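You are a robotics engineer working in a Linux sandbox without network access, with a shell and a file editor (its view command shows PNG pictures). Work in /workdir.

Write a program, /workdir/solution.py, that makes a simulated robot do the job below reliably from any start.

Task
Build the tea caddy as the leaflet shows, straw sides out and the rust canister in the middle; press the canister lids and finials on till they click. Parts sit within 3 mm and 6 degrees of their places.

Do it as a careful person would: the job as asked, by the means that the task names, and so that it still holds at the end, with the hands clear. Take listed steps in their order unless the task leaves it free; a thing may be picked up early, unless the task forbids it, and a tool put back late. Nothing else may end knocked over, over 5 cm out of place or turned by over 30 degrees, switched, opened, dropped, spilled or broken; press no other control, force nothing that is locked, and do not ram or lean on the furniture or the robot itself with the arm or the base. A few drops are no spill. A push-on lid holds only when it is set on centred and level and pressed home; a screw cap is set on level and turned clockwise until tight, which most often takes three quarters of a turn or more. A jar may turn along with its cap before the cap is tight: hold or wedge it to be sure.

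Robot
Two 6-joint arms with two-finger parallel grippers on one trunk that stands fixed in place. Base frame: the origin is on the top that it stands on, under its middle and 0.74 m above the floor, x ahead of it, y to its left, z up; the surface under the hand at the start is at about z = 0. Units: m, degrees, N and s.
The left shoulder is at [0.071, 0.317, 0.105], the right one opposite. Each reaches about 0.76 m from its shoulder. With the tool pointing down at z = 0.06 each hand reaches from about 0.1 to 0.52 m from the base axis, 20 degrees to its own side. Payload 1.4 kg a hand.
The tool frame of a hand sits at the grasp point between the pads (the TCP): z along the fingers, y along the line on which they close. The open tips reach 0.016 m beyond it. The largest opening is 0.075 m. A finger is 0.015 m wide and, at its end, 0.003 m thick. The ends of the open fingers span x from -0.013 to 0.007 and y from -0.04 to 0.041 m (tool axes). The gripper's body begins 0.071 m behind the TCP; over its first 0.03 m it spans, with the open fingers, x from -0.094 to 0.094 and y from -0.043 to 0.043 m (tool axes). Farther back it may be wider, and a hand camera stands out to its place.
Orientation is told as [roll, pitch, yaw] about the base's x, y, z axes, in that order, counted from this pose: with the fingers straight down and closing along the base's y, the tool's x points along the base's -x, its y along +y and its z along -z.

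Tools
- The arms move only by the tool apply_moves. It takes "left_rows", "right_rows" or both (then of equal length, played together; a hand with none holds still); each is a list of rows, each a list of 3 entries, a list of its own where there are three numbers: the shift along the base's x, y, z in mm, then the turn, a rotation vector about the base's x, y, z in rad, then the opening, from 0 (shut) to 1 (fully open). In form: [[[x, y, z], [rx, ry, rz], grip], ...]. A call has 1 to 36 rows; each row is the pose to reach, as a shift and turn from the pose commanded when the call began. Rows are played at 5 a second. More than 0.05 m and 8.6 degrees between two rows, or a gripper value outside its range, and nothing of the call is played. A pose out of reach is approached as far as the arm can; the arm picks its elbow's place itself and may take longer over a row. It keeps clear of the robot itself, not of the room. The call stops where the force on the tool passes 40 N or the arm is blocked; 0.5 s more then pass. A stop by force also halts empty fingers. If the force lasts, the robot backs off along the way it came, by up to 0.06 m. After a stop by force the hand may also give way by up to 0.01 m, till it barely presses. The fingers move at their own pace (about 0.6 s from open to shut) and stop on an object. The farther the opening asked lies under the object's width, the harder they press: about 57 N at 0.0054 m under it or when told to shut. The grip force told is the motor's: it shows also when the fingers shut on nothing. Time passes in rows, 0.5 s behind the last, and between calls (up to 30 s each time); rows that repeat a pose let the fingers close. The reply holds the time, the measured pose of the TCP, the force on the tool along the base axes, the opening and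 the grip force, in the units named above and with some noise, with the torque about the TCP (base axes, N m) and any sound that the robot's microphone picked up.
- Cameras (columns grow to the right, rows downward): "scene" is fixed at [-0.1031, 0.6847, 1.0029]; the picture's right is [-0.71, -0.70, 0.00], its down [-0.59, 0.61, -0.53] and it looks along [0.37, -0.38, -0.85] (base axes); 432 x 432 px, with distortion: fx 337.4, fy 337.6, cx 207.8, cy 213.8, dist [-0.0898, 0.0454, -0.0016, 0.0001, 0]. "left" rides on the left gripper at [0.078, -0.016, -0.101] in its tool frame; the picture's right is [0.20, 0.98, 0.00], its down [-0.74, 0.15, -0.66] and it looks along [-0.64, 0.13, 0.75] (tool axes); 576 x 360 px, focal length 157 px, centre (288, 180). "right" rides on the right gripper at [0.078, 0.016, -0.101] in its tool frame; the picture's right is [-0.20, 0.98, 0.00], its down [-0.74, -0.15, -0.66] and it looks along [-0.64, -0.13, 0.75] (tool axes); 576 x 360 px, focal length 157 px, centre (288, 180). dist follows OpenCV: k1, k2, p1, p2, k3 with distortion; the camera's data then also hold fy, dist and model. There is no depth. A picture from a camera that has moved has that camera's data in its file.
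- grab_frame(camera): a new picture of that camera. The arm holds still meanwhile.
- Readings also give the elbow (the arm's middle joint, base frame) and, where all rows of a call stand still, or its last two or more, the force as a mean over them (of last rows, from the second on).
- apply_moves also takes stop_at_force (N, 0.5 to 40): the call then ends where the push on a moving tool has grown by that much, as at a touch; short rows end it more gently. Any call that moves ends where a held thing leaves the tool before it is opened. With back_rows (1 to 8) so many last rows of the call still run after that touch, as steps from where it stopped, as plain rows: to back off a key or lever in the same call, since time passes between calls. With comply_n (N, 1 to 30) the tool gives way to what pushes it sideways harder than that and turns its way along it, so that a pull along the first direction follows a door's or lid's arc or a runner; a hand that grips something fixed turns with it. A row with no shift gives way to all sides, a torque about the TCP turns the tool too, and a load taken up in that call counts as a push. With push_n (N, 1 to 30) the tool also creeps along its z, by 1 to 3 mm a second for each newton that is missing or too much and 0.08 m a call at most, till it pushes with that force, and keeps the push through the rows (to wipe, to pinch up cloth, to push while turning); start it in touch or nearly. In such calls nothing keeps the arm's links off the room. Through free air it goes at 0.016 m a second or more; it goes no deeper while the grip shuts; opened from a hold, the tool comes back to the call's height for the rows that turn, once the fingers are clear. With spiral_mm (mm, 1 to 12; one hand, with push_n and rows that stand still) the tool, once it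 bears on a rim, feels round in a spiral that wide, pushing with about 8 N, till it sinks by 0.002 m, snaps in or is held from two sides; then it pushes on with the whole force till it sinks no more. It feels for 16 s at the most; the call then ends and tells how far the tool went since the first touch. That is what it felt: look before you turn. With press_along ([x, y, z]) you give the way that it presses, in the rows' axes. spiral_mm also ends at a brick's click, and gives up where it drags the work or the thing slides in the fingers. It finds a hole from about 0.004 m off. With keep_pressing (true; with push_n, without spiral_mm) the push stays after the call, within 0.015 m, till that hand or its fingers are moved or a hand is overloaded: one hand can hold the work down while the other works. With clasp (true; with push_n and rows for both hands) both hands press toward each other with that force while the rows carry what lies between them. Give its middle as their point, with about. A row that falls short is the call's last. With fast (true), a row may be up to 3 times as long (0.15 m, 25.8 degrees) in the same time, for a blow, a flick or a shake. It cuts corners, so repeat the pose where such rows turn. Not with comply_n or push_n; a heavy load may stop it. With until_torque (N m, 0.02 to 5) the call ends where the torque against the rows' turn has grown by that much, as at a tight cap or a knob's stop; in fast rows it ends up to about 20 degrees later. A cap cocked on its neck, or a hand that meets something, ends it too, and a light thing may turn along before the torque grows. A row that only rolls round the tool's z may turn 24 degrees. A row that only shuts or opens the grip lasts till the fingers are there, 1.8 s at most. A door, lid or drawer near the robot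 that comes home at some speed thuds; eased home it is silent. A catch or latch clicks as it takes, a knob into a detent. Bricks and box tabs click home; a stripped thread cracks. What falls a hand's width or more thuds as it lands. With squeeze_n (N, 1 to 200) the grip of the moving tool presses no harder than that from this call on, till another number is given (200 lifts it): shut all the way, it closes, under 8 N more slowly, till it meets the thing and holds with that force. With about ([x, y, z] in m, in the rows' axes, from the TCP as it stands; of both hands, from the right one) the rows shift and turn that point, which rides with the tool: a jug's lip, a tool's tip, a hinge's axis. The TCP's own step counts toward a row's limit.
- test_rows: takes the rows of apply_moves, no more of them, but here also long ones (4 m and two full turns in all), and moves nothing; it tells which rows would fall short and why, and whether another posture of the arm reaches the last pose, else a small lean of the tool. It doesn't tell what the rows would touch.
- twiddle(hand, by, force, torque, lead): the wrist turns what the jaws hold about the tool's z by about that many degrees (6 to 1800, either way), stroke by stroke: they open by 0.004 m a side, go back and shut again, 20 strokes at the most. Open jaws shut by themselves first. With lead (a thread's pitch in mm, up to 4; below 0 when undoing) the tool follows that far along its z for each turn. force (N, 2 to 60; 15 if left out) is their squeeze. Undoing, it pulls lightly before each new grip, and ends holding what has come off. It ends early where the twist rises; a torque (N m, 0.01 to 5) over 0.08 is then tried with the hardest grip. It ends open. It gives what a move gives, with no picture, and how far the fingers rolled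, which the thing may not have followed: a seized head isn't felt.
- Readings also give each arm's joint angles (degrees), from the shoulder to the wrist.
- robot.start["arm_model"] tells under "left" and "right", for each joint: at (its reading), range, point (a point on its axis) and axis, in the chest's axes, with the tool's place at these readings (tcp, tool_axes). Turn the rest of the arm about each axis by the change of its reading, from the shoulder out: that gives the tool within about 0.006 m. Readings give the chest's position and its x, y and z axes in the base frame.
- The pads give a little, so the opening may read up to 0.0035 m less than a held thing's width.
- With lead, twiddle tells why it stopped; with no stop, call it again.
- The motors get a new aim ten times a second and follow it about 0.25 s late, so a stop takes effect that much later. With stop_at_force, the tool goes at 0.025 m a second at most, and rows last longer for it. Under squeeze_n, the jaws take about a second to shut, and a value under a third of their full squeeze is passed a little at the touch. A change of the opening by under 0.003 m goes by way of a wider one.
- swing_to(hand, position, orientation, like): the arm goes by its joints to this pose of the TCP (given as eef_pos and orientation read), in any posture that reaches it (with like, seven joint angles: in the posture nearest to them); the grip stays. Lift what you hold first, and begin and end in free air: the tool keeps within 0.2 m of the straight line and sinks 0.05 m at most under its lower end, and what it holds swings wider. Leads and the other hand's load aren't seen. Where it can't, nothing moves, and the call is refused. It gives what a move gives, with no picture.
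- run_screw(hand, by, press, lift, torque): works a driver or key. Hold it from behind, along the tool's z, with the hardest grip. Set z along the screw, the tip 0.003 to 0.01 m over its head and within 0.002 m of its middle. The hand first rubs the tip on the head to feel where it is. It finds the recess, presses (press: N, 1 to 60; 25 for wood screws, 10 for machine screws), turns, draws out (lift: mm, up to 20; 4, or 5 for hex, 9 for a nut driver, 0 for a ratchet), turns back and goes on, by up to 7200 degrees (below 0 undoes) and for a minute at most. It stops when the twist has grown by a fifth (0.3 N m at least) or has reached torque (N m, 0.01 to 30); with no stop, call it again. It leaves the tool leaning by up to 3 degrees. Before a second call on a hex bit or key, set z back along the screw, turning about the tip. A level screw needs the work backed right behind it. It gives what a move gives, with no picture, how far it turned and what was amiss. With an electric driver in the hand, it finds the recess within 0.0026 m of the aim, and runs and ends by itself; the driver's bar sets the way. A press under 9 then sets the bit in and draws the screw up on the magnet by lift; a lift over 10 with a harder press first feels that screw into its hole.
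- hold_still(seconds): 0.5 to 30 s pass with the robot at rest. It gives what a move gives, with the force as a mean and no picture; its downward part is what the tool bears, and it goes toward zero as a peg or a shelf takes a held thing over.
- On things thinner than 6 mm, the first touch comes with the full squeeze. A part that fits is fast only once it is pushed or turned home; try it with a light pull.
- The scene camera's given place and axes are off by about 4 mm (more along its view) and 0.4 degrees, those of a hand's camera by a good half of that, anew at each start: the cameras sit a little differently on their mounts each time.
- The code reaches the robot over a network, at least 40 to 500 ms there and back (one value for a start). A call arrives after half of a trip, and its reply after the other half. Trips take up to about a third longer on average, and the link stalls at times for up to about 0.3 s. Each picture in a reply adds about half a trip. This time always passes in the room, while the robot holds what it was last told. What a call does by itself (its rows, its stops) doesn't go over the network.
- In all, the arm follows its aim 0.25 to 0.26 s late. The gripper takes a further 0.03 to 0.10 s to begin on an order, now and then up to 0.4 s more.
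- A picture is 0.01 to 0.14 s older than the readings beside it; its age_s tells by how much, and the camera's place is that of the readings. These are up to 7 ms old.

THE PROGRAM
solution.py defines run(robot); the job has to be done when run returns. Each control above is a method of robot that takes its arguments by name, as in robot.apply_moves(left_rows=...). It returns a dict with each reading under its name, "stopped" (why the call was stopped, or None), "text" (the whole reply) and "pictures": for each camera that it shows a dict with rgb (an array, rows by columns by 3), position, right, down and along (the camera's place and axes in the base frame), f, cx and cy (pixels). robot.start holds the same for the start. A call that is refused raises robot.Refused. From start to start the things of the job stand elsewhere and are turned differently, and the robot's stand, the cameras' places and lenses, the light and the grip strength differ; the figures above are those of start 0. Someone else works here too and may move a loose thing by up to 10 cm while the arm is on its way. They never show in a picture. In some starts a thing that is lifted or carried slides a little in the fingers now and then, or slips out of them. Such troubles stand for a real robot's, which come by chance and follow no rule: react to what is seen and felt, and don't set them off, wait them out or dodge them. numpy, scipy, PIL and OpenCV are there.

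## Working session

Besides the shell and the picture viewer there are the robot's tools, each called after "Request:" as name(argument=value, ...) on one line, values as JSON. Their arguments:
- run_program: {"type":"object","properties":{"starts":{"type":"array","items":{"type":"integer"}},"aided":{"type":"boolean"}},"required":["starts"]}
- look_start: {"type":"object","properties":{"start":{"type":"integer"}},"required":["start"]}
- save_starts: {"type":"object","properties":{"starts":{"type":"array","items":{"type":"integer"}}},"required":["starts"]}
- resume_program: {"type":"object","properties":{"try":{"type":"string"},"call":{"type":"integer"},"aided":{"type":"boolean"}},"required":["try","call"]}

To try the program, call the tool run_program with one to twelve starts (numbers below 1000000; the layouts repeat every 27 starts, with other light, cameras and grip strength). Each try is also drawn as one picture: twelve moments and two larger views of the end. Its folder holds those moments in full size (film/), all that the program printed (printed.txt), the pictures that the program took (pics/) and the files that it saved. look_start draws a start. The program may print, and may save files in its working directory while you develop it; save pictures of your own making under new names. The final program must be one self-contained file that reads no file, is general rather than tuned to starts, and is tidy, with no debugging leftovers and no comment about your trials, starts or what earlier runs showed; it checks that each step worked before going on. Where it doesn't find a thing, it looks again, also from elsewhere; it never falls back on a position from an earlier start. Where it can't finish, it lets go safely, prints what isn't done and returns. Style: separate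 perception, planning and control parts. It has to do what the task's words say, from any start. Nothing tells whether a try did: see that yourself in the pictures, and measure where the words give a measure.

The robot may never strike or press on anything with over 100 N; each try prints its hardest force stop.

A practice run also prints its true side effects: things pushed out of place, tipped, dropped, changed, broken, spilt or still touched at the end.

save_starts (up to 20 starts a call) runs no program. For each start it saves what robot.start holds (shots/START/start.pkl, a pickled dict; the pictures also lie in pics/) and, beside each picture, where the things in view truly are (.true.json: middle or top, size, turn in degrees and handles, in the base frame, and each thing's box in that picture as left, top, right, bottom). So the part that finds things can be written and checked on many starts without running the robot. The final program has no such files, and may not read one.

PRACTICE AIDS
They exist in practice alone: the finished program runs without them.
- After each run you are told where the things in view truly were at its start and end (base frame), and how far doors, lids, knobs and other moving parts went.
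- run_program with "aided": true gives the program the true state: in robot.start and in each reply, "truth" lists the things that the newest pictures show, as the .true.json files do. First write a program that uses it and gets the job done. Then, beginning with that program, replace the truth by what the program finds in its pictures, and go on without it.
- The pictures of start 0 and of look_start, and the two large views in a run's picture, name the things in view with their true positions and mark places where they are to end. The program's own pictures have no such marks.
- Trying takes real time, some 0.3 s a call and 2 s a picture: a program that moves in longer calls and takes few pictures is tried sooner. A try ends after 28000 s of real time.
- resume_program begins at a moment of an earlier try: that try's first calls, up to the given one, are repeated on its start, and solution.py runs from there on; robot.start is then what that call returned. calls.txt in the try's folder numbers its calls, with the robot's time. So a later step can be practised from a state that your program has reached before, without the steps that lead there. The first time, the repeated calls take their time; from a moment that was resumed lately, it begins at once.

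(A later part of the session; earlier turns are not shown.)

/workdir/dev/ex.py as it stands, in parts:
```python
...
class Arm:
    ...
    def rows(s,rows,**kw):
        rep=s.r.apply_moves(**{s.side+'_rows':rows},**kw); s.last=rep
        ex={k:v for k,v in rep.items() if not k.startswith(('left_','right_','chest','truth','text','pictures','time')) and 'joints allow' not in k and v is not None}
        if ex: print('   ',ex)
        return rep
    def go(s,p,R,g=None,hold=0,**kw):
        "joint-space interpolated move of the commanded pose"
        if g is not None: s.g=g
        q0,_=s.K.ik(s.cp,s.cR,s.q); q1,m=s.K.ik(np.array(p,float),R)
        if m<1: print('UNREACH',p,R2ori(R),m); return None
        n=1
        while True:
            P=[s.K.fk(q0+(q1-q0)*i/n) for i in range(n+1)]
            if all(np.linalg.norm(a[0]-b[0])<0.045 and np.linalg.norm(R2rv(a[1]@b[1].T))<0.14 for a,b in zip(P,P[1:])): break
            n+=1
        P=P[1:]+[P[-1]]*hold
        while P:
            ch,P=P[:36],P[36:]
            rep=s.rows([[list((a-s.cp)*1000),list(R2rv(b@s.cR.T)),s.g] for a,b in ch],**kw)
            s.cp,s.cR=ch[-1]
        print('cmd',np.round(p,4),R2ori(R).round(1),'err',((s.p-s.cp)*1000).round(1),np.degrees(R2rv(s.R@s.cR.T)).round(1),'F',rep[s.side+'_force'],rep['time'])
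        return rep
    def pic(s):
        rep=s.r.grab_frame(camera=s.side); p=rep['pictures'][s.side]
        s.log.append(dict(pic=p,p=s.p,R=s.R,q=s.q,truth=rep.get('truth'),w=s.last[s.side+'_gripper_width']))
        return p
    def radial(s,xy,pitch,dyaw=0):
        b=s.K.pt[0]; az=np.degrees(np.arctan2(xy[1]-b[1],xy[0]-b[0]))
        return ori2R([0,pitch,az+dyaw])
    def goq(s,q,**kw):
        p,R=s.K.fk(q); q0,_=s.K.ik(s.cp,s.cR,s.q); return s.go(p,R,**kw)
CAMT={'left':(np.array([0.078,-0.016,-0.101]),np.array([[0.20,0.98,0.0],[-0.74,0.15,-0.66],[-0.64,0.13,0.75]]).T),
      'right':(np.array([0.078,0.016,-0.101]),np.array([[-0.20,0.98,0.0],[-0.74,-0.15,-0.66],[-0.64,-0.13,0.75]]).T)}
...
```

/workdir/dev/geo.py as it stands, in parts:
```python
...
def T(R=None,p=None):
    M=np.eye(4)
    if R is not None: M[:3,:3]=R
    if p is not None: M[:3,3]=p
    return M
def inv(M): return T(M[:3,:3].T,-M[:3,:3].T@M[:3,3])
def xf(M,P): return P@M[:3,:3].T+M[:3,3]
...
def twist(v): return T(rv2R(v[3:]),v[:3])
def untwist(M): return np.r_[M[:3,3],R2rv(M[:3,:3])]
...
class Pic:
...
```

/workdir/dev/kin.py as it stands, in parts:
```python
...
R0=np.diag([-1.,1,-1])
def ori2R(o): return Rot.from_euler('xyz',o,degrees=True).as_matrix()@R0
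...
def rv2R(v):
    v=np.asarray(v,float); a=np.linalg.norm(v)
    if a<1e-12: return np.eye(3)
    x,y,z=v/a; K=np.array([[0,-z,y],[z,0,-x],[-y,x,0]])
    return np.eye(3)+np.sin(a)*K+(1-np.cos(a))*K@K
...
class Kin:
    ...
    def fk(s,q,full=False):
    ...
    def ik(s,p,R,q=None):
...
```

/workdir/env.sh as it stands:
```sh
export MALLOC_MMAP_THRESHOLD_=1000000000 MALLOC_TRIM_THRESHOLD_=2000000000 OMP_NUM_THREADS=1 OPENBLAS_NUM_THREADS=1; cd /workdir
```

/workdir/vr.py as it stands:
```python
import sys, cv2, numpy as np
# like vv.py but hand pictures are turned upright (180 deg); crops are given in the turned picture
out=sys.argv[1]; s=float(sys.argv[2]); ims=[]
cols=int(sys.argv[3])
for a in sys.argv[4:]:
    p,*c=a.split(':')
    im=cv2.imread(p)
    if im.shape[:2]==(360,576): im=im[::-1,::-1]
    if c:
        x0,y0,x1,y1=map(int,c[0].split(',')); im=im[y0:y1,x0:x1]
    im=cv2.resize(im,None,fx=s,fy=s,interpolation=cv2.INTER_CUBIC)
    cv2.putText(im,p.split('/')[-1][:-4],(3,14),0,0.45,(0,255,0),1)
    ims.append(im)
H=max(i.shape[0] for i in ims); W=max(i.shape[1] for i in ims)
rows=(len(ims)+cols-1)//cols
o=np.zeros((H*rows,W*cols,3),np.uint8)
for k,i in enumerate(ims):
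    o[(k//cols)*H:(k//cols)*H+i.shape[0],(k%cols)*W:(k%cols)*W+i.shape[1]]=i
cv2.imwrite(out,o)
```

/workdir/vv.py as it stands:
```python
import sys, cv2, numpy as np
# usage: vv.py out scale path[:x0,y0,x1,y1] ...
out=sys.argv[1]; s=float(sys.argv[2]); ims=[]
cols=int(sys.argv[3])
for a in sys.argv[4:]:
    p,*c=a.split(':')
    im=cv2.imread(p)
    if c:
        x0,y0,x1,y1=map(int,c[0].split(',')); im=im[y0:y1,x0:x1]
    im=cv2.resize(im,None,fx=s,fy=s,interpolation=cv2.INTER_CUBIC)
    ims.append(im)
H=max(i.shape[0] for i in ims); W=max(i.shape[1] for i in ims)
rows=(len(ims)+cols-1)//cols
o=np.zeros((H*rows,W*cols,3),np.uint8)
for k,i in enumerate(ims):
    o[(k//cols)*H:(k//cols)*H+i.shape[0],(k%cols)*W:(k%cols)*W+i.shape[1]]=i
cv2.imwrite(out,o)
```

```bash
. /workdir/env.sh; cat > dev/t4.py <<'E'
import sys; sys.path.insert(0,'/workdir/dev')
from geo import *; from kin import *; import pickle
np.set_printoptions(linewidth=220,suppress=True,precision=2)
out=pickle.load(open('dev/pnp2.pkl','rb'))
def adj(M):
    R,p=M[:3,:3],M[:3,3]; K=np.array([[0,-p[2],p[1]],[p[2],0,-p[0]],[-p[1],p[0],0]]); return np.block([[R,K@R],[np.zeros((3,3)),R]])
for st in out:
    R=out[st]; K=Kin(pickle.load(open(f'shots/{st}/start.pkl','rb')),'left'); Ms=[]
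    for i,r in enumerate(R):
        e=r['e']; r['dir']=np.sign(e['q']-R[i-1]['e']['q'])*(i>0)
        if not Ms or np.abs(Ms[-1]-r['M']).max()>0.003: Ms.append(r['M'])
        r['k']=len(Ms)-1
    R=[r for r in R if r['good']>0.72]
    mount=inv(T(R[0]['e']['R'],R[0]['e']['p']))@Pic(R[0]['e']['pic']).M
    ms=np.mean([untwist(inv(mount)@inv(T(r['e']['R'],r['e']['p']))@Pic(r['e']['pic']).M) for r in R],0); mount=mount@twist(ms)
    for r in R:
        e=r['e']; r['Cn']=Pic(e['pic']).M; t=r['tool']=r['Cn']@inv(mount); p,Rr,P,A=K.fk(e['q'],True); g=np.array([0,0,-9.8])
        com=[((P[1]+P[2])/2,1.3,1),((P[2]+P[3])/2,1.0,2),((P[3]+P[4])/2,.45,3),((P[4]+P[5])/2,.4,4),(xf(t,np.array([0.008,0,-.09])),.7,5)]
        r['tau']=np.array([sum(A[j]@np.cross(c-P[j],m*g) for c,m,l in com if l>=j) for j in range(6)])
        r['S']=np.vstack([np.cross(P,A).T,A.T])
    def design(r,mode):
        B=adj(inv(r['tool'])); J=B@r['S']; cols=[J,np.eye(6)]; sd=[[.05]*6,[.003]*3+[.005]*3]
        Pk=np.zeros((6,1+3*len(Ms))); W=-B@adj(r['M']); Pk[:,0]=W[:,2]; Pk[:,1+3*r['k']:4+3*r['k']]=W[:,[0,1,5]]; cols.append(Pk); sd.append([.001]+[.0004,.0004,.005]*len(Ms))
        if 'g' in mode: cols.append(J*r['tau']); sd.append([.03]*6)
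        if 'd' in mode: cols.append(J*r['dir']); sd.append([.01]*6)
        if 's' in mode: cols+= [J*np.sin(r['e']['q']),J*np.cos(r['e']['q'])]; sd.append([.01]*12)
        if 'l' in mode: cols.append(np.vstack([np.column_stack([r['tool'][:3,:3].T@(K.fk(r['e']['q'],True)[2][j+1]-K.fk(r['e']['q'],True)[2][j]) for j in (1,2,3)]),np.zeros((3,3))])); sd.append([.01]*3)
        return np.hstack(cols),np.concatenate(sd)
    print('start',st,len(R))
    for mode in ['','g','d','gd','gs','gl','gds']:
        A=[];Y=[]
        for r in R:
            D,sd=design(r,mode); A.append(D); Y.append(untwist(inv(r['tool'])@r['C']@inv(mount)))
        A=np.array(A);Y=np.array(Y);w=1/np.array([.0007]*3+[.002]*3); x=np.zeros(len(sd)); Y0=Y.copy()
        for it in range(3):
            H=np.einsum('nij,i,nik->jk',A,w*w,A)+np.diag(sd**-2.); x=np.linalg.solve(H,np.einsum('nij,i,ni->j',A,w*w,Y))
            for i,r in enumerate(R):   # second-order term of the joint offsets
                p0,R0_=K.fk(r['e']['q']); p1,R1=K.fk(r['e']['q']+x[:6]); Y[i]=Y0[i]-(untwist(inv(T(R0_,p0))@T(R1,p1)@twist(x[6:12]))-A[i,:,:12]@x[:12])
        rr=Y-A@x; n=13+3*len(Ms)
        print(' ',mode.ljust(3),'rms',np.sqrt((rr**2).mean(0))*([1000]*3+[57.3]*3),'dq',np.degrees(x[:6]),'mnt',x[6:9]*1000,'|',np.degrees(x[n:]))
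E
python3 dev/t4.py
```

```text
start 1 28
      rms [1.56 1.09 1.16 0.28 0.39 0.18] dq [ 2.65 -0.62  1.   -3.07  3.16  3.37] mnt [ 2.38 -1.02 -5.75] | []
  g   rms [1.69 1.27 0.99 0.28 0.27 0.16] dq [ 2.62 -1.15  4.35 -3.72  2.95  3.44] mnt [ 1.8  -0.98 -6.91] | [ 0.    0.08 -0.51  0.5  -0.7  -0.26]
  d   rms [1.6  1.2  1.17 0.27 0.37 0.18] dq [ 2.66 -0.67  1.13 -3.14  3.1   3.31] mnt [ 2.4  -0.93 -5.92] | [-0.01  0.06 -0.03 -0.06  0.04  0.04]
  gd  rms [1.71 1.26 0.99 0.27 0.26 0.16] dq [ 2.63 -1.16  4.32 -3.68  2.96  3.42] mnt [ 1.77 -0.99 -7.  ] | [ 0.    0.09 -0.51  0.42 -0.8  -0.14 -0.01 -0.03 -0.01 -0.02 -0.05  0.04]
  gs  rms [1.43 1.17 1.01 0.3  0.28 0.14] dq [ 2.85 -3.55  5.2  -3.44  2.33  3.39] mnt [ 1.74 -1.3  -5.95] | [ 0.    0.35 -0.8   0.54 -0.15 -0.11  0.33 -1.86  0.7  -0.22  0.83 -0.06 -0.33  0.73 -0.3   0.31 -0.48  0.23]
  gl  rms [1.65 1.22 1.01 0.28 0.26 0.16] dq [ 2.61 -1.51  3.78 -3.4   2.96  3.42] mnt [ 1.69 -1.04 -6.86] | [ 0.    0.09 -0.4   0.48 -0.67 -0.31  0.18 -0.02  1.78]
  gds rms [1.43 1.16 1.02 0.28 0.27 0.13] dq [ 2.97 -3.95  5.12 -3.33  2.24  3.37] mnt [ 1.65 -1.33 -5.87] | [ 0.    0.36 -0.81  0.4  -0.38 -0.09 -0.08 -0.06 -0.03 -0.02 -0.12  0.05  0.43 -1.77  0.78 -0.24  0.98 -0.11 -0.49  1.09 -0.41  0.38 -0.48  0.25]
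start 3 34
      rms [0.75 0.67 0.96 0.13 0.15 0.2 ] dq [ 0.43 -0.3   0.25 -0.64  0.74  0.96] mnt [-2.15  1.33 -3.11] | []
  g   rms [0.64 0.7  0.73 0.13 0.14 0.1 ] dq [ 0.43 -0.71  2.19 -1.01  0.8   1.01] mnt [-1.63  1.21 -2.57] | [ 0.    0.06 -0.31  0.41  0.42  1.52]
  d   rms [0.64 0.62 0.93 0.13 0.15 0.18] dq [ 0.42 -0.31  0.43 -0.84  0.75  0.95] mnt [-1.75  1.36 -3.39] | [-0.1   0.04 -0.05 -0.03 -0.04 -0.11]
  gd  rms [0.53 0.68 0.78 0.12 0.14 0.08] dq [ 0.41 -0.64  2.27 -1.09  0.8   1.01] mnt [-1.37  1.15 -2.83] | [ 0.    0.06 -0.32  0.41  0.4   1.56 -0.09  0.01  0.   -0.   -0.01 -0.03]
  gs  rms [0.62 0.67 0.69 0.13 0.15 0.1 ] dq [ 0.47 -1.02  1.83 -1.24  0.68  0.96] mnt [-1.48  1.28 -2.29] | [ 0.    0.05 -0.26  0.51  0.91  1.63  0.13  0.27  0.16  0.2   0.13  0.07 -0.08  0.31 -0.15 -0.1  -0.33  0.06]
  gl  rms [0.66 0.7  0.71 0.12 0.14 0.1 ] dq [ 0.39 -0.18  1.52 -0.98  0.79  1.01] mnt [-1.62  1.03 -2.68] | [ 0.    0.04 -0.27  0.36  0.42  1.53 -0.17 -0.38 -0.55]
  gds rms [0.5  0.59 0.71 0.13 0.14 0.07] dq [ 0.73 -0.94  1.72 -1.25  0.82  0.98] mnt [-1.34  1.22 -2.28] | [ 0.    0.04 -0.25  0.48  0.85  1.6  -0.13  0.    0.   -0.01 -0.02 -0.04  0.17  0.3   0.21  0.19 -0.03  0.07 -0.4   0.31 -0.07 -0.05 -0.35 -0.  ]
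start 13 36
      rms [0.98 0.57 0.74 0.23 0.26 0.27] dq [0.31 0.24 0.12 0.73 0.43 0.24] mnt [ 1.02  2.19 -3.01] | []
  g   rms [0.95 0.54 0.74 0.24 0.24 0.15] dq [0.31 0.15 0.61 0.58 0.44 0.27] mnt [ 0.97  2.18 -3.12] | [ 0.    0.02 -0.06  0.11 -0.3   1.71]
  d   rms [0.81 0.43 0.71 0.22 0.24 0.21] dq [0.3  0.36 0.26 0.47 0.43 0.22] mnt [ 1.12  2.16 -4.14] | [-0.16  0.01 -0.01  0.01  0.01 -0.19]
  gd  rms [0.78 0.41 0.74 0.23 0.23 0.14] dq [0.31 0.31 0.5  0.43 0.44 0.26] mnt [ 1.    2.17 -4.03] | [ 0.    0.01 -0.03  0.07 -0.3   1.31 -0.14  0.   -0.01  0.03 -0.02 -0.1 ]
  gs  rms [0.86 0.54 0.76 0.23 0.22 0.15] dq [ 0.51  0.64 -0.22 -0.09  0.83  0.1 ] mnt [ 2.08  2.16 -3.23] | [ 0.    0.    0.09  0.25  1.06  1.16 -0.03  0.24  0.13  0.29 -0.4  -0.11 -0.22 -0.45  0.04  0.11 -0.82  0.24]
  gl  rms [0.92 0.52 0.75 0.24 0.24 0.15] dq [0.31 0.28 1.01 0.3  0.44 0.27] mnt [ 0.94  2.25 -2.85] | [ 0.    0.01 -0.1   0.09 -0.3   1.74  0.26  0.05 -0.71]
  gds rms [0.69 0.41 0.76 0.22 0.22 0.13] dq [ 0.55  0.62 -0.11 -0.1   0.92  0.15] mnt [ 1.74  2.18 -3.68] | [ 0.    0.01  0.08  0.21  0.82  0.68 -0.14 -0.   -0.02  0.02 -0.04 -0.08  0.11  0.15  0.09  0.3  -0.51 -0.1  -0.3  -0.46 -0.07  0.07 -0.72  0.13]
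```

```bash
. /workdir/env.sh; python3 - <<'E'
s=open('dev/t4.py').read()
s=s.replace("        if 'g' in mode","        if 't' in mode: cols.append(W[:,3:5]); sd.append([.02]*2)\n        if 'x' in mode: cols.append(np.column_stack([B@np.r_[np.cross(r['P'][j],a),a] for j,a in((3,np.cross(r['A'][3],r['A'][4])),(4,np.cross(r['A'][4],r['A'][5])),(2,np.cross(r['A'][2],r['P'][3]-r['P'][2])*4),(2,(r['P'][3]-r['P'][2])*4))])); sd.append([.02]*4)\n        if 'g' in mode")
s=s.replace("r['S']=","r['P']=P;r['A']=A;r['S']=").replace("['','g','d','gd','gs','gl','gds']","['tgd','xgd','txgd']")
s=s.replace("np.degrees(x[n:]))","np.degrees(x[n:n+6]))")
s+="""    if st==1:
        for r,v in zip(R,rr): print(np.degrees(r['e']['q']).round(),v*([1000]*3+[57.3]*3),round(r['good'],2),r['e']['pic']['age_s'])
"""
open('dev/t5.py','w').write(s)
E
python3 dev/t5.py
```

```text
start 1 28
  tgd rms [0.72 0.73 0.64 0.14 0.13 0.1 ] dq [ 2.   -0.26  0.91 -3.12  2.82  3.78] mnt [ 3.07 -0.59 -3.35] | [0.74 1.4  0.   0.12 0.02 0.36]
  xgd rms [1.7  1.08 1.08 0.21 0.23 0.13] dq [ 1.37 -1.17  4.45 -3.78  2.56  3.25] mnt [ 1.63 -0.35 -7.29] | [-0.79  0.21  1.42  0.33  0.    0.08]
  txgd rms [0.71 0.71 0.61 0.14 0.13 0.09] dq [ 2.09 -0.22  0.91 -3.02  2.46  3.81] mnt [ 3.07 -0.72 -3.45] | [ 0.74  1.42 -0.03  0.09 -0.02  0.36]
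[  11.   16.   80.   78.   66. -111.] [ 0.57 -0.77 -1.24 -0.13  0.19 -0.13] 0.82 0.039
[ 17. -16. 106.  69.  86. -70.] [ 0.56  0.47 -0.34  0.1   0.02 -0.07] 0.84 0.023
[ 46. -15. 101.  82.  68.   8.] [ 0.33 -1.16  0.16  0.2  -0.12 -0.13] 0.75 0.051
[  10.   25.   67.   82.   73. -102.] [ 0.31 -0.58 -1.16 -0.15  0.15  0.03] 0.79 0.031
[  35.   21.   76.   78.   97. -102.] [-0.37 -0.27 -0.07 -0.08 -0.05  0.03] 0.81 0.028
[  50.    7.   81.   74.  102. -104.] [-1.74  0.89 -1.09 -0.14 -0.04  0.05] 0.83 0.021
[ 64.   3. 101.  65. 125. -91.] [-0.82  0.71  0.68  0.16 -0.06  0.09] 0.82 0.043
[ 44.  16.  83.  78. 121. -69.] [0.41 0.01 0.96 0.06 0.08 0.13] 0.82 0.026
[ 40. -16. 107.  81.  80. -25.] [ 0.35 -1.01  0.38 -0.13 -0.24  0.02] 0.75 0.021
[ 16.  -9. 107.  77.  79. -60.] [ 1.2  -0.08 -0.07  0.06 -0.04 -0.09] 0.83 0.042
[ 48. -16.  97.  74.  76.  31.] [ 0.37 -1.08  0.61  0.02  0.1  -0.07] 0.79 0.023
[ 40.  -7. 102.  74. 107. -45.] [ 0.12 -0.36  0.44  0.09 -0.17  0.06] 0.75 0.038
[ 56. -13. 108.  76. 131. -29.] [ 0.88  0.08 -0.05 -0.18 -0.16  0.02] 0.78 0.044
[  23.   12.   88.   64.   94. -100.] [ 0.31 -0.11 -0.27  0.02  0.16 -0.05] 0.79 0.052
[ 49.  -9.  98.  75. 122. -55.] [ 0.16  0.14  0.63  0.04 -0.07  0.05] 0.75 0.049
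[ 61. -19. 108.  60. 118. -95.] [-0.44  1.02  0.82  0.21 -0.1  -0.13] 0.83 0.041
[ 15. -19. 108.  61.  84. -86.] [-0.45  0.66 -0.15  0.09 -0.08  0.02] 0.8 0.031
[ 41.   6.  86.  78. 114. -60.] [ 0.15  0.2   0.44 -0.06  0.23  0.11] 0.72 0.033
[ 40.   6.  87.  71. 117. -81.] [0.16 0.11 0.53 0.1  0.12 0.01] 0.78 0.042
[ 58. -14. 107.  78. 119. -27.] [ 0.2  -0.81 -0.06 -0.2  -0.18 -0.01] 0.78 0.027
[ 48. -19. 109.  73.  85.   7.] [ 0.23 -1.17 -0.1   0.13  0.03 -0.01] 0.78 0.035
[-32.   2. 100.  78.  50. -87.] [ 0.6   1.09 -0.84  0.11  0.25  0.13] 0.8 0.027
[ 40. -18. 104.  80.  72.  -4.] [ 0.27 -0.96  0.38  0.19 -0.11 -0.06] 0.76 0.036
[   9.  -11.  103.   58.   76. -102.] [-0.3   1.18 -0.52  0.03  0.14  0.06] 0.73 0.041
[ 44. -13.  97.  61. 104. -97.] [-1.02  0.41  0.4   0.03 -0.03 -0.13] 0.74 0.029
[-43.  -0. 104.  70.  54.  68.] [-0.32  0.43 -0.96 -0.28 -0.1   0.24] 0.81 0.031
[-32.  10.  91.  70.  71.  95.] [-2.08  0.51  0.56 -0.31  0.08  0.  ] 0.84 0.042
[ 28. -15. 108.  66. 100. -66.] [ 0.5   0.39 -0.26  0.    0.07 -0.18] 0.73 0.039
start 3 34
  tgd rms [0.48 0.47 0.73 0.08 0.13 0.07] dq [ 0.41  0.05  0.87 -0.68  0.81  0.98] mnt [-1.73  1.2  -0.61] | [-0.87  0.21  0.    0.06 -0.18  0.5 ]
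  xgd rms [0.53 0.68 0.78 0.12 0.14 0.08] dq [ 0.4  -0.61  2.29 -1.02  0.79  1.03] mnt [-1.34  1.19 -2.93] | [ 0.03  0.09  0.01 -0.01  0.    0.05]
  txgd rms [0.47 0.47 0.73 0.08 0.13 0.07] dq [ 0.46  0.06  0.87 -0.67  0.81  0.99] mnt [-1.75  1.21 -0.59] | [-0.87  0.21  0.02  0.01 -0.06  0.  ]
start 13 36
  tgd rms [0.54 0.61 0.58 0.13 0.14 0.08] dq [-0.12  1.12 -1.45  1.06  0.22  0.4 ] mnt [ 1.03  1.83 -1.32] | [-1.21 -0.13  0.    0.03  0.17  0.17]
  xgd rms [0.74 0.42 0.77 0.22 0.23 0.12] dq [0.18 0.36 0.62 0.58 0.35 0.21] mnt [ 1.14  2.04 -4.44] | [-0.18  0.25  0.16  0.11  0.    0.01]
  txgd rms [0.55 0.6  0.57 0.13 0.14 0.07] dq [-0.1   1.13 -1.36  1.14  0.25  0.38] mnt [ 1.07  1.78 -1.57] | [-1.19 -0.14 -0.03  0.14 -0.03 -0.02]
```

```bash
. /workdir/env.sh; sed -i "s/        print('cmd'/        log('cmd'/; s/if ex: print(/if ex: log(/; s/if m<1: print(/if m<1: log(/" dev/ex.py; sed -i "2a def log(*a):\n    print(*a,file=open('log.txt','a'))" dev/ex.py
cat > solution.py <<'E'
import sys,time; sys.path.insert(0,'/workdir/dev')
from ex import *
def run(robot):
    L=Arm(robot,'left'); R=Arm(robot,'right')
    p=L.p.copy(); p[2]=0.19; L.go(p,L.radial(p,-25))
    p=np.array([0.36,0.36,0.15]); L.go(p,L.radial(p,-20))
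    D=[]
    def rec(tag): D.append((tag,L.last['time'],L.cp.copy(),L.cR.copy(),L.p,L.R,L.q,L.last['left_force']))
    rec('arrive')
    for i in range(4): L.last=robot.hold_still(seconds=1.0); rec('hold')
    def step(d,tag,n=1):
        d=np.array(d,float); L.rows([[list(d*(i+1)/n),[0,0,0],1] for i in range(n)]); L.cp=L.cp+d/1000; rec(tag)
    for ax in range(3):
        for sg in [1]*6+[-1]*9: step(np.eye(3)[ax]*sg*0.7,f'ax{ax}')
    L.last=robot.hold_still(seconds=3.0); rec('hold')
    for i in range(5): step([0,0,-5],'down5')
    step([0,0,25],'up25'); step([0,0,-25],'down25',5)
    rng=np.random.default_rng(0)
    for i in range(40): step(rng.normal(size=3)*rng.choice([1,3])-(L.cp-[.36,.36,.14])*200,'rand')
    pickle.dump(D,open('steps.pkl','wb'))
    # view the right gripper
    p=np.array([0.3,-0.03,0.2]); R.go([0.36,-0.29,0.19],R.radial([0.36,-0.29],-25)); R.go(p,ori2R([0,-25,48]))
    L.go([0.3,0.25,0.25],ori2R([0,-30,-12]))
    for dy in (0,-50,-100,50,100):
      R.go(p,ori2R([0,-25,48])@rv2R([0,0,np.radians(dy)]),hold=1)
      for pos,o in (([0.27,0.10,0.26],[0,-45,-70]),):
        L.go(pos,ori2R(o),hold=1); L.pic(); R.log.append(dict(p=R.p,R=R.R,w=R.last['right_gripper_width']))
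    pickle.dump(dict(L=L.log,R=R.log),open('log.pkl','wb'))
E
```

```text
(no output)
```

Request:
run_program(starts=[13])

```text
start 13: the program ran to its end; ended at 143 s after 117 calls; force stops 0; side effects: none; picture: runs/006_start13/film.png
truly, at the start (base frame, m): caddy plinth middle [0.325, 0.234, 0.048], turned -91.0 degrees; teal tea canister middle [0.491, 0.655, 0.021], turned -85.0 degrees; rust tea canister middle [0.479, 0.549, 0.021], turned -176.0 degrees; golden tea canister middle [0.42, 0.597, 0.021], turned -86.0 degrees; grooved post middle [0.315, 0.614, 0.03], turned 121.0 degrees; grooved post middle [0.271, 0.531, 0.03], turned -131.0 degrees; grooved post middle [0.306, 0.712, 0.03], turned -172.0 degrees; grooved post middle [0.185, 0.415, 0.03], turned 175.0 degrees; short straw panel middle [0.287, 0.451, 0.035], turned -90.0 degrees; short straw panel middle [0.327, 0.451, 0.035], turned -90.0 degrees; long straw panel middle [0.367, 0.45, 0.035], turned -90.0 degrees; long straw panel middle [0.407, 0.45, 0.035], turned -90.0 degrees; caddy collar middle [0.278, -0.012, 0.005], turned -78.0 degrees; sunburst lid middle [0.466, 0.001, 0.016], turned -162.0 degrees; canister lid middle [0.47, -0.226, 0.006], turned -111.0 degrees; canister lid middle [0.322, -0.17, 0.006], turned -86.0 degrees
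truly, at the end (base frame, m): caddy plinth middle [0.325, 0.234, 0.048], turned -91.0 degrees; golden tea canister middle [0.42, 0.597, 0.021], turned -86.0 degrees; grooved post middle [0.315, 0.614, 0.03], turned 121.0 degrees; grooved post middle [0.271, 0.531, 0.03], turned -131.0 degrees; grooved post middle [0.306, 0.712, 0.03], turned -172.0 degrees; grooved post middle [0.185, 0.415, 0.03], turned 175.0 degrees; short straw panel middle [0.287, 0.451, 0.035], turned -90.0 degrees; short straw panel middle [0.327, 0.451, 0.035], turned -90.0 degrees; long straw panel middle [0.367, 0.45, 0.035], turned -90.0 degrees; long straw panel middle [0.407, 0.45, 0.035], turned -90.0 degrees; caddy collar middle [0.278, -0.012, 0.005], turned -78.0 degrees; sunburst lid middle [0.466, 0.001, 0.016], turned -162.0 degrees; canister lid middle [0.47, -0.226, 0.006], turned -111.0 degrees; canister lid middle [0.322, -0.17, 0.006], turned -86.0 degrees; canister lid middle [0.407, -0.148, 0.006], turned -14.0 degrees; brass finial middle [0.186, 0.259, 0.012], turned -24.0 degrees
```

```bash
. /workdir/env.sh; D=$(ls -d runs/*13 | tail -1); tail -8 $D/log.txt | cut -c1-200; python3 - <<E
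import pickle,numpy as np,sys
sys.path.insert(0,'dev')
from kin import *
np.set_printoptions(linewidth=200,suppress=True,precision=2)
D=pickle.load(open('$D/steps.pkl','rb'));K=Kin(pickle.load(open('shots/13/start.pkl','rb')),'left')
p0=D[0][2]
for tag,t,cp,cR,p,R,q,F in D[:62]:
    qc=K.ik(cp,cR,q)[0]; print(tag,t,((cp-p0)*1000).round(1),((p-p0)*1000).round(1),np.degrees(q-qc).round(2),F)
E
python3 vr.py v/a.png 1.5 2 $(ls $D/pics/*left.png | sed -n '2,5p')
```

```text
cmd [ 0.3  -0.03  0.2 ] [-19.7 -15.8 100.7] err [ 1.  -0.9 -1. ] [-0.   0.3 -0.4] F [1.7, 1.8, 1.3] 125.5
cmd [0.27 0.1  0.26] [  0. -45. -70.] err [0.4 0.4 2.2] [0.2 0.1 0.5] F [0.9, -0.3, 0.8] 126.8
cmd [ 0.3  -0.03  0.2 ] [-24.7   4.2 147.1] err [ 0.3  0.3 -1.1] [-0.2  0.3 -0.3] F [1.2, 1.4, 1.2] 129.8
cmd [0.27 0.1  0.26] [  0. -45. -70.] err [0.4 0.3 2.1] [0.2 0.1 0.5] F [-0.4, 0.5, 0.5] 131.1
cmd [ 0.3  -0.03  0.2 ] [ 19.7 -15.8  -4.7] err [-0.1  0.5  0.2] [-0.2 -0.1  0.2] F [-3.4, -4.9, -3.8] 136.5
cmd [0.27 0.1  0.26] [  0. -45. -70.] err [0.3 0.3 2. ] [0.2 0.1 0.4] F [0.3, 0.8, 0.4] 137.7
cmd [ 0.3  -0.03  0.2 ] [ 24.7   4.2 -51.1] err [ 0.   0.1 -0.3] [-0.2  0.1  0.2] F [-4.1, -1.8, -3.4] 140.8
cmd [0.27 0.1  0.26] [  0. -45. -70.] err [0.3 0.2 1.9] [0.2 0.1 0.4] F [0.8, 0.7, -0.4] 142.1
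arrive 5.3 [0. 0. 0.] [ 1.3 -0.2  0.3] [-0.07  0.4  -0.49  0.28 -0.3   0.2 ] [0.3, 0.0, -0.1]
hold 7.1 [0. 0. 0.] [ 1.2 -0.1  0.3] [-0.07  0.4  -0.49  0.28 -0.3   0.3 ] [0.9, -0.2, 1.1]
hold 8.9 [0. 0. 0.] [ 1.2 -0.1  0.3] [-0.07  0.4  -0.49  0.28 -0.2   0.3 ] [1.0, 0.1, 0.7]
hold 10.7 [0. 0. 0.] [ 1.2 -0.1  0.3] [-0.07  0.4  -0.49  0.28 -0.2   0.3 ] [0.2, 0.5, 0.0]
hold 12.6 [0. 0. 0.] [ 1.2 -0.1  0.2] [-0.07  0.4  -0.49  0.28 -0.2   0.3 ] [1.1, -0.4, 0.0]
ax0 13.6 [0.7 0.  0. ] [ 1.2 -0.3  0.2] [-0.1   0.25 -0.34  0.28 -0.21  0.28] [-0.4, 0.1, 1.2]
ax0 14.6 [1.4 0.  0. ] [ 1.2 -0.3  0.2] [-0.13  0.1  -0.2   0.28 -0.21  0.25] [0.6, 0.5, 0.7]
ax0 15.6 [2.1 0.  0. ] [ 1.3 -0.4  0.1] [-0.15 -0.05 -0.05  0.29 -0.22  0.22] [-0.4, -0.6, 0.3]
ax0 16.7 [2.8 0.  0. ] [ 1.3 -0.4  0.1] [-0.18 -0.2   0.1   0.29 -0.23  0.2 ] [-1.1, 0.1, 0.0]
ax0 17.7 [3.5 0.  0. ] [ 2.  -0.3 -0.5] [-0.11 -0.04  0.14  0.19 -0.24  0.17] [-1.7, 0.0, -1.0]
ax0 18.8 [4.2 0.  0. ] [ 2.  -0.4 -0.5] [-0.13 -0.19  0.29  0.19 -0.25  0.15] [-1.0, 1.0, -0.6]
ax0 19.8 [3.5 0.  0. ] [ 2.  -0.4 -0.4] [-0.11 -0.04  0.14  0.19 -0.24  0.17] [-1.7, 0.6, -1.1]
ax0 20.9 [2.8 0.  0. ] [ 2.  -0.6 -0.3] [-0.08  0.1  -0.1   0.29 -0.23  0.2 ] [-2.2, 0.7, -2.9]
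ax0 21.9 [2.1 0.  0. ] [ 1.9 -0.6 -0.1] [-0.05  0.15 -0.25  0.29 -0.22  0.22] [1.2, 1.3, -1.2]
ax0 22.9 [1.4 0.  0. ] [ 1.8 -0.1  0. ] [-0.13  0.3  -0.3   0.28 -0.22  0.25] [1.6, 0.2, 0.7]
ax0 24.0 [0.7 0.  0. ] [ 1.5  0.  -0.5] [-0.1   0.45 -0.34  0.18 -0.21  0.27] [1.4, 0.1, 0.7]
ax0 25.1 [0. 0. 0.] [ 1.4 -0.5  0.4] [ 0.03  0.4  -0.49  0.18 -0.2   0.3 ] [1.4, 0.7, -0.1]
ax0 26.2 [-0.7  0.   0. ] [0.8 0.1 0.3] [-0.14  0.45 -0.53  0.18 -0.19  0.23] [1.5, -0.6, 0.1]
ax0 27.2 [-1.4  0.   0. ] [-0.6 -0.4  0. ] [-0.02  0.3  -0.38  0.17 -0.18  0.25] [0.9, 0.5, 1.0]
ax0 28.2 [-2.1  0.   0. ] [-1.9 -1.1 -0.4] [ 0.11  0.15 -0.12  0.16 -0.17  0.38] [-3.0, -0.5, -2.0]
ax1 29.3 [-2.1  0.7  0. ] [-2.1 -0.8 -0.3] [ 0.15  0.12 -0.09  0.17 -0.12  0.41] [-0.2, -0.4, 0.2]
ax1 30.4 [-2.1  1.4  0. ] [-2.3  0.2 -0.3] [ 0.08  0.08 -0.06  0.17 -0.18  0.33] [0.1, 0.2, 0.7]
ax1 31.4 [-2.1  2.1  0. ] [-2.3  0.5 -0.3] [ 0.22  0.05 -0.03  0.17 -0.13  0.46] [-0.4, -0.3, -0.1]
ax1 32.5 [-2.1  2.8  0. ] [-2.7  2.1 -0.3] [ 0.05  0.02 -0.    0.17 -0.08  0.29] [-2.8, -1.7, -2.1]
ax1 33.5 [-2.1  3.5  0. ] [-2.7  2.1 -0.3] [ 0.19 -0.01  0.03  0.17 -0.04  0.52] [-0.9, -0.3, -0.4]
ax1 34.5 [-2.1  4.2  0. ] [-2.9  3.3 -0.2] [ 0.12 -0.04  0.06  0.17  0.01  0.34] [-0.1, -0.9, 0.0]
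ax1 35.5 [-2.1  3.5  0. ] [-2.8  3.  -0.2] [-0.01 -0.01  0.03  0.17 -0.04  0.22] [-0.4, 0.4, -0.7]
ax1 36.6 [-2.1  2.8  0. ] [-2.7  2.1 -0.2] [ 0.15  0.02 -0.    0.17  0.02  0.19] [-0.6, -0.3, -0.8]
ax1 37.7 [-2.1  2.1  0. ] [-2.7  2.3 -0.2] [-0.08  0.05 -0.03  0.17 -0.13  0.06] [-0.2, 0.9, 0.5]
ax1 38.7 [-2.1  1.4  0. ] [-2.7  1.9 -0.2] [-0.12  0.09 -0.06  0.17 -0.07 -0.07] [0.3, 0.9, 0.5]
ax1 39.7 [-2.1  0.7  0. ] [-2.7  2.  -0.2] [-0.25  0.12 -0.09  0.17 -0.12 -0.19] [0.7, -0.1, 1.0]
ax1 40.7 [-2.1  0.   0. ] [-2.4  1.2 -0.3] [-0.29  0.15 -0.12  0.17 -0.17 -0.22] [-1.9, -0.6, -0.9]
ax1 41.8 [-2.1 -0.7  0. ] [-2.3  0.2 -0.4] [-0.23  0.18 -0.15  0.17 -0.21 -0.15] [-3.7, 0.4, -2.8]
ax1 42.8 [-2.1 -1.4  0. ] [-2.3 -0.8 -0.1] [-0.26  0.21 -0.18  0.16 -0.26 -0.18] [1.1, 0.9, -0.4]
ax1 43.8 [-2.1 -2.1  0. ] [-2.1 -2.  -0.2] [-0.2   0.23 -0.21  0.16 -0.31 -0.11] [0.4, 0.6, 1.0]
ax2 44.9 [-2.1 -2.1  0.7] [-2.1 -1.9 -0.2] [-0.2   0.22 -0.03  0.   -0.31 -0.11] [0.0, 0.3, 0.3]
ax2 46.0 [-2.1 -2.1  1.4] [-2.4 -1.9 -0.1] [-0.2   0.21  0.14 -0.06 -0.31 -0.11] [0.5, 1.7, -1.4]
ax2 47.1 [-2.1 -2.1  2.1] [-2.4 -2.  -0.1] [-0.2   0.2   0.31 -0.21 -0.31 -0.11] [0.4, 0.1, 0.0]
ax2 48.2 [-2.1 -2.1  2.8] [-1.8 -2.2  1.3] [-0.1   0.18  0.19 -0.17 -0.31 -0.01] [1.1, 0.8, -1.2]
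ax2 49.3 [-2.1 -2.1  3.5] [-2.2 -2.2  1.4] [-0.1   0.17  0.36 -0.23 -0.31 -0.01] [-0.1, 0.6, -1.3]
ax2 50.2 [-2.1 -2.1  4.2] [-2.3 -2.2  2.3] [-0.1   0.15  0.24 -0.09 -0.31 -0.01] [-0.6, 0.0, -1.8]
ax2 51.4 [-2.1 -2.1  3.5] [-2.3 -2.2  2.2] [-0.1   0.06  0.16 -0.03 -0.31 -0.01] [1.7, 0.0, 1.0]
ax2 52.4 [-2.1 -2.1  2.8] [-2.3 -1.8  2.2] [-0.2   0.18 -0.11  0.13 -0.31 -0.01] [-0.3, 0.7, -0.9]
ax2 53.4 [-2.1 -2.1  2.1] [-2.2 -2.   2.2] [-0.2   0.19 -0.19  0.28 -0.31 -0.01] [1.7, 0.2, 0.6]
ax2 54.4 [-2.1 -2.1  1.4] [-2.2 -2.2  1.4] [-0.1   0.21 -0.26  0.24 -0.31 -0.01] [0.3, 0.6, 0.5]
ax2 55.5 [-2.1 -2.1  0.7] [-2.3 -2.4  0.5] [-0.1   0.12 -0.13  0.3  -0.31 -0.01] [1.6, 0.6, 1.1]
ax2 56.5 [-2.1 -2.1  0. ] [-2.3 -2.5 -0.6] [-0.1   0.13 -0.11  0.16 -0.31 -0.01] [0.7, 0.5, 1.4]
ax2 57.5 [-2.1 -2.1 -0.7] [-2.  -2.7 -0.6] [-0.1   0.15 -0.28  0.32 -0.21  0.09] [1.4, 1.1, 1.4]
ax2 58.6 [-2.1 -2.1 -1.4] [-2.  -2.5 -0.6] [-0.1   0.26 -0.45  0.48 -0.31 -0.01] [0.6, 0.1, 0.3]
ax2 59.6 [-2.1 -2.1 -2.1] [-2.  -2.7 -1.7] [-0.1   0.17 -0.32  0.44 -0.31  0.09] [0.3, 1.5, 1.2]
hold 63.4 [-2.1 -2.1 -2.1] [-2.  -2.8 -1.8] [-0.    0.17 -0.32  0.44 -0.31  0.09] [1.0, 1.3, 0.5]
down5 64.5 [-2.1 -2.1 -7.1] [-1.5 -2.2 -6.1] [-0.1   0.25 -0.43  0.38 -0.31  0.09] [4.7, 0.5, 2.6]
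down5 65.6 [ -2.1  -2.1 -12.1] [ -2.1  -1.7 -12.4] [-0.2   0.3  -0.32  0.31 -0.31  0.09] [1.9, -0.6, 2.4]
down5 66.7 [ -2.1  -2.1 -17.1] [ -1.8  -2.9 -17.2] [-0.    0.33 -0.39  0.45 -0.31  0.09] [1.6, 0.6, 1.5]
down5 67.7 [ -2.1  -2.1 -22.1] [ -1.8  -2.7 -21.7] [-0.    0.24 -0.33  0.38 -0.31  0.09] [2.6, 0.5, 1.3]
down5 68.7 [ -2.1  -2.1 -27.1] [ -1.4  -2.4 -26.3] [-0.1   0.33 -0.56  0.42 -0.31  0.09] [0.7, 0.7, 0.6]
up25 69.8 [-2.1 -2.1 -2.1] [-2.4 -2.4 -4. ] [-0.1   0.17  0.18 -0.06 -0.31  0.09] [-3.1, -0.9, -3.2]
down25 71.6 [ -2.1  -2.1 -27.1] [ -2.8  -2.6 -27.3] [-0.1   0.13 -0.15  0.42 -0.31  0.19] [1.6, 0.0, 1.7]
rand 72.7 [ -1.6  -1.8 -23. ] [ -2.7  -2.  -24.9] [-0.17  0.01  0.38 -0.   -0.3   0.12] [-2.8, 0.0, -3.6]
rand 73.8 [ -1.8  -1.1 -19.1] [ -2.2  -2.3 -21.2] [ 0.08  0.03  0.35 -0.19 -0.25  0.27] [-2.0, 0.0, -0.2]
rand 74.8 [ -0.5  -1.6 -18.6] [ -0.2  -2.6 -19. ] [ 0.04 -0.13  0.23 -0.21 -0.19  0.23] [1.8, 0.6, 0.9]
rand 75.8 [ -0.3  -8.2 -17.5] [  0.2  -8.  -18.7] [-0.16  0.08  0.17 -0.36 -0.34 -0.09] [0.8, 0.1, 0.9]
```

View /workdir/v/a.png

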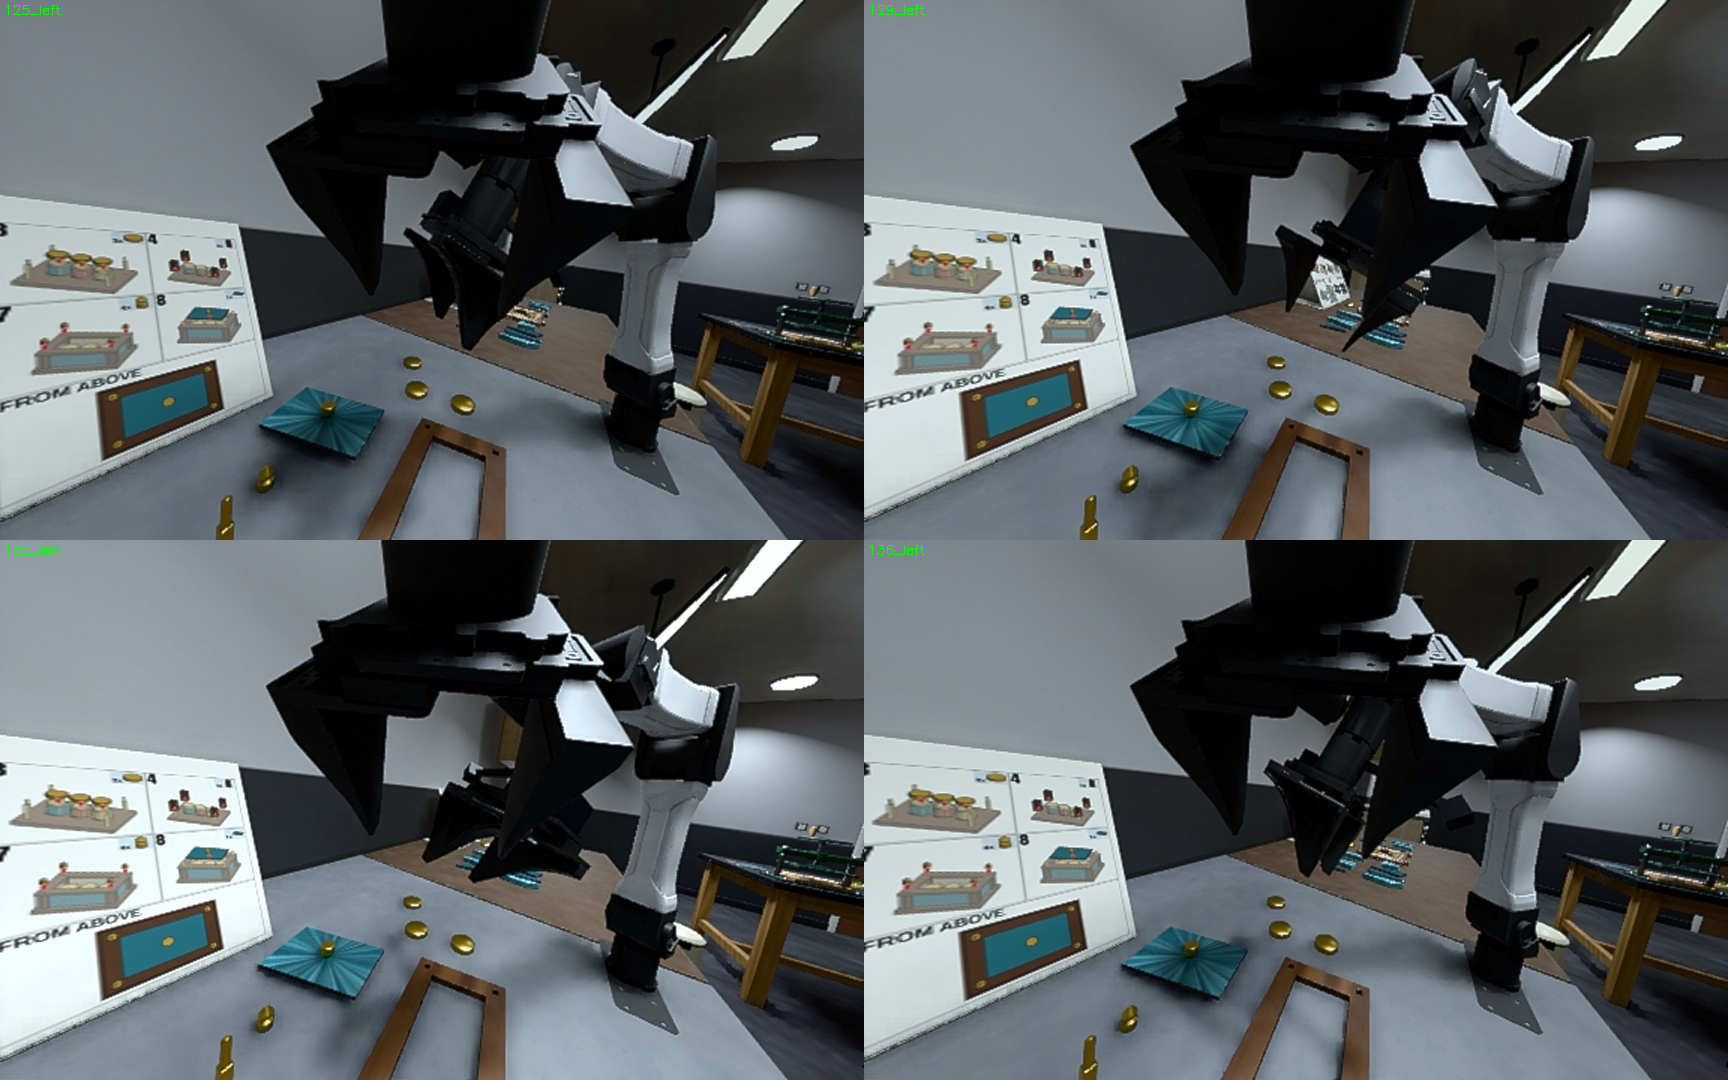

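```bash
. /workdir/env.sh; cat > solution.py <<'E'
import sys,time; sys.path.insert(0,'/workdir/dev')
from ex import *
HP=np.array([[0,.045,.016],[0,-.045,.016],[.04,.09,-.07],[-.04,.09,-.07],[.04,-.09,-.07],[-.04,-.09,-.07],[.1,0,-.085],[.1,-.03,-.085],[.1,0,-.12],[0,0,-.15]])
def run(robot):
    L=Arm(robot,'left'); R=Arm(robot,'right'); rng=np.random.default_rng(2)
    tr=robot.start['truth']
    def find(n): return [np.array(x['centre']) for x in tr if x['name']==n]
    pc=find('caddy plinth')[0]
    def safe(A,q,m=0):
        p,Rr=A.K.fk(q); P=p+HP@Rr.T
        lim=np.where(np.linalg.norm(P[:,:2]-pc[:2],axis=1)<0.2,0.12,np.where(P[:,1]>0.15,0.085,0.045))
        return (P[:,2]>lim+m).all() and P[:,0].max()<0.56 and P[:,1].max()<0.8 and np.hypot(p[0]-.06,p[1]-A.K.pt[0][1])>0.17 and p[1]>(-0.15 if A is L else -1)
    def view(A,c,d0,d1,tag):
        for _ in range(4000):
            v=rng.normal(size=3); v[2]=abs(v[2]); v/=np.linalg.norm(v); eye=c+v*rng.uniform(d0,d1)
            az=np.degrees(np.arctan2(eye[1]-A.K.pt[0][1],eye[0]-.06))
            Rr=ori2R([0,0,az])@R0@ori2R([rng.uniform(-40,40),rng.uniform(-50,15),0])@rv2R([0,0,rng.uniform(-2,2)])
            t,Rc=CAMT[A.side]; p=eye-Rr@t; X=(c-eye)@(Rr@Rc)
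            if X[2]<0.03: continue
            u,w=157*X[:2]/X[2]
            if not(abs(u)<110 and -120<w<-60) or (p+HP@Rr.T)[:,2].min()<0.045: continue
            q,m=A.K.ik(p,Rr)
            if m<3 or not safe(A,q): continue
            q0=A.K.ik(A.cp,A.cR,A.q)[0]
            if not all(safe(A,q0+(q-q0)*s,-0.004) for s in np.linspace(.05,1,15)):
                h=(q0+q)/2; h[1:5]=np.radians([15,70,55,90])
                if not all(safe(A,a+(b-a)*s,-0.004) for s in np.linspace(.05,1,15) for a,b in((q0,h),(h,q))): continue
                A.goq(h)
            A.go(p,Rr,hold=1); A.pic(); A.log[-1]['tag']=tag; return
        log('no view',tag)
    p=L.p.copy(); p[2]=0.2; L.go(p,L.radial(p,-25))
    for i in range(8):
        view(L,pc*[1,1,0.3],0.16,0.3,'plinth')
        t=[x for x in L.log[-1]['truth'] if x['name']=='caddy plinth']
        if t: pc=np.array(t[0]['centre'])
    fin=[np.array(x['centre']) for e in L.log for x in e['truth'] if x['name']=='brass finial']
    for c,n,d0,d1,tag in [(find('grooved post')[3],5,.09,.13,'post'),(find('rust tea canister')[0],5,.09,.14,'can'),(find('long straw panel')[0],5,.12,.2,'panel'),(find('caddy collar')[0],5,.13,.2,'collar'),(find('sunburst lid')[0],6,.1,.17,'sun')]+[(f,5,.07,.13,'finial') for f in fin[:1]]:
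        for i in range(n): view(L,c,d0,d1,tag)
    L.go([0.3,0.3,0.22],ori2R([0,-25,0]))
    R.go([0.38,-0.29,0.15],R.radial([0.38,-0.29],-20))
    for i in range(6): view(R,find('canister lid')[1],.07,.13,'lid')
    R.go([0.38,-0.29,0.15],R.radial([0.38,-0.29],-20))
    # fingers against the plain wall
    for A,p in((L,[0.4,0.4,0.35]),(R,[0.4,-0.3,0.35])):
        A.go(p,A.radial(p,-70))
        for g in(1,.66,.33,0):
            A.rows([[[0,0,0],[0,0,0],g]]*4); A.pic(); A.log[-1]['tag']='finger'
        A.rows([[[0,0,0],[0,0,0],1]]*4)
    L.go([0.3,0.3,0.22],ori2R([0,-25,0]))
    p=np.array([0.36,-0.08,0.1]); R.go([0.38,-0.29,0.2],R.radial([0.38,-0.29],-25)); 
    for dy in (0,-54,36,-100):
        R.go(p,ori2R([0,0,36+dy]),hold=1)
        L.go([0.33,0.1,0.3],ori2R([0,-45,-75]),hold=1); L.pic(); L.log[-1].update(tag='other',op=R.p,oR=R.R)
    pickle.dump(dict(L=L.log,R=R.log),open('log.pkl','wb'))
E
cp solution.py dev/collect2.py
```

```text
(no output)
```

Request:
run_program(starts=[13], aided=true)

```text
start 13: the program ran to its end; ended at 173 s after 95 calls; force stops 0; side effects: none; picture: runs/007_start13/film.png
truly, at the start (base frame, m): caddy plinth middle [0.325, 0.234, 0.048], turned -91.0 degrees; teal tea canister middle [0.491, 0.655, 0.021], turned -85.0 degrees; rust tea canister middle [0.479, 0.549, 0.021], turned -176.0 degrees; golden tea canister middle [0.42, 0.597, 0.021], turned -86.0 degrees; grooved post middle [0.315, 0.614, 0.03], turned 121.0 degrees; grooved post middle [0.271, 0.531, 0.03], turned -131.0 degrees; grooved post middle [0.306, 0.712, 0.03], turned -172.0 degrees; grooved post middle [0.185, 0.415, 0.03], turned 175.0 degrees; short straw panel middle [0.287, 0.451, 0.035], turned -90.0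 degrees; short straw panel middle [0.327, 0.451, 0.035], turned -90.0 degrees; long straw panel middle [0.367, 0.45, 0.035], turned -90.0 degrees; long straw panel middle [0.407, 0.45, 0.035], turned -90.0 degrees; caddy collar middle [0.278, -0.012, 0.005], turned -78.0 degrees; sunburst lid middle [0.466, 0.001, 0.016], turned -162.0 degrees; canister lid middle [0.47, -0.226, 0.006], turned -111.0 degrees; canister lid middle [0.322, -0.17, 0.006], turned -86.0 degrees
truly, at the end (base frame, m): caddy plinth middle [0.325, 0.234, 0.048], turned -91.0 degrees; teal tea canister middle [0.491, 0.655, 0.021], turned -85.0 degrees; rust tea canister middle [0.479, 0.549, 0.021], turned -176.0 degrees; golden tea canister middle [0.42, 0.597, 0.021], turned -86.0 degrees; grooved post middle [0.315, 0.614, 0.03], turned 121.0 degrees; grooved post middle [0.271, 0.531, 0.03], turned -131.0 degrees; grooved post middle [0.306, 0.712, 0.03], turned -172.0 degrees; grooved post middle [0.185, 0.415, 0.03], turned 175.0 degrees; short straw panel middle [0.287, 0.451, 0.035], turned -90.0 degrees; short straw panel middle [0.327, 0.451, 0.035], turned -90.0 degrees; long straw panel middle [0.367, 0.45, 0.035], turned -90.0 degrees; long straw panel middle [0.407, 0.45, 0.035], turned -90.0 degrees; caddy collar middle [0.187, -0.02, 0.005], turned -79.0 degrees; sunburst lid middle [0.466, 0.001, 0.016], turned -162.0 degrees; canister lid middle [0.47, -0.226, 0.006], turned -111.0 degrees; canister lid middle [0.322, -0.17, 0.006], turned -86.0 degrees
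```

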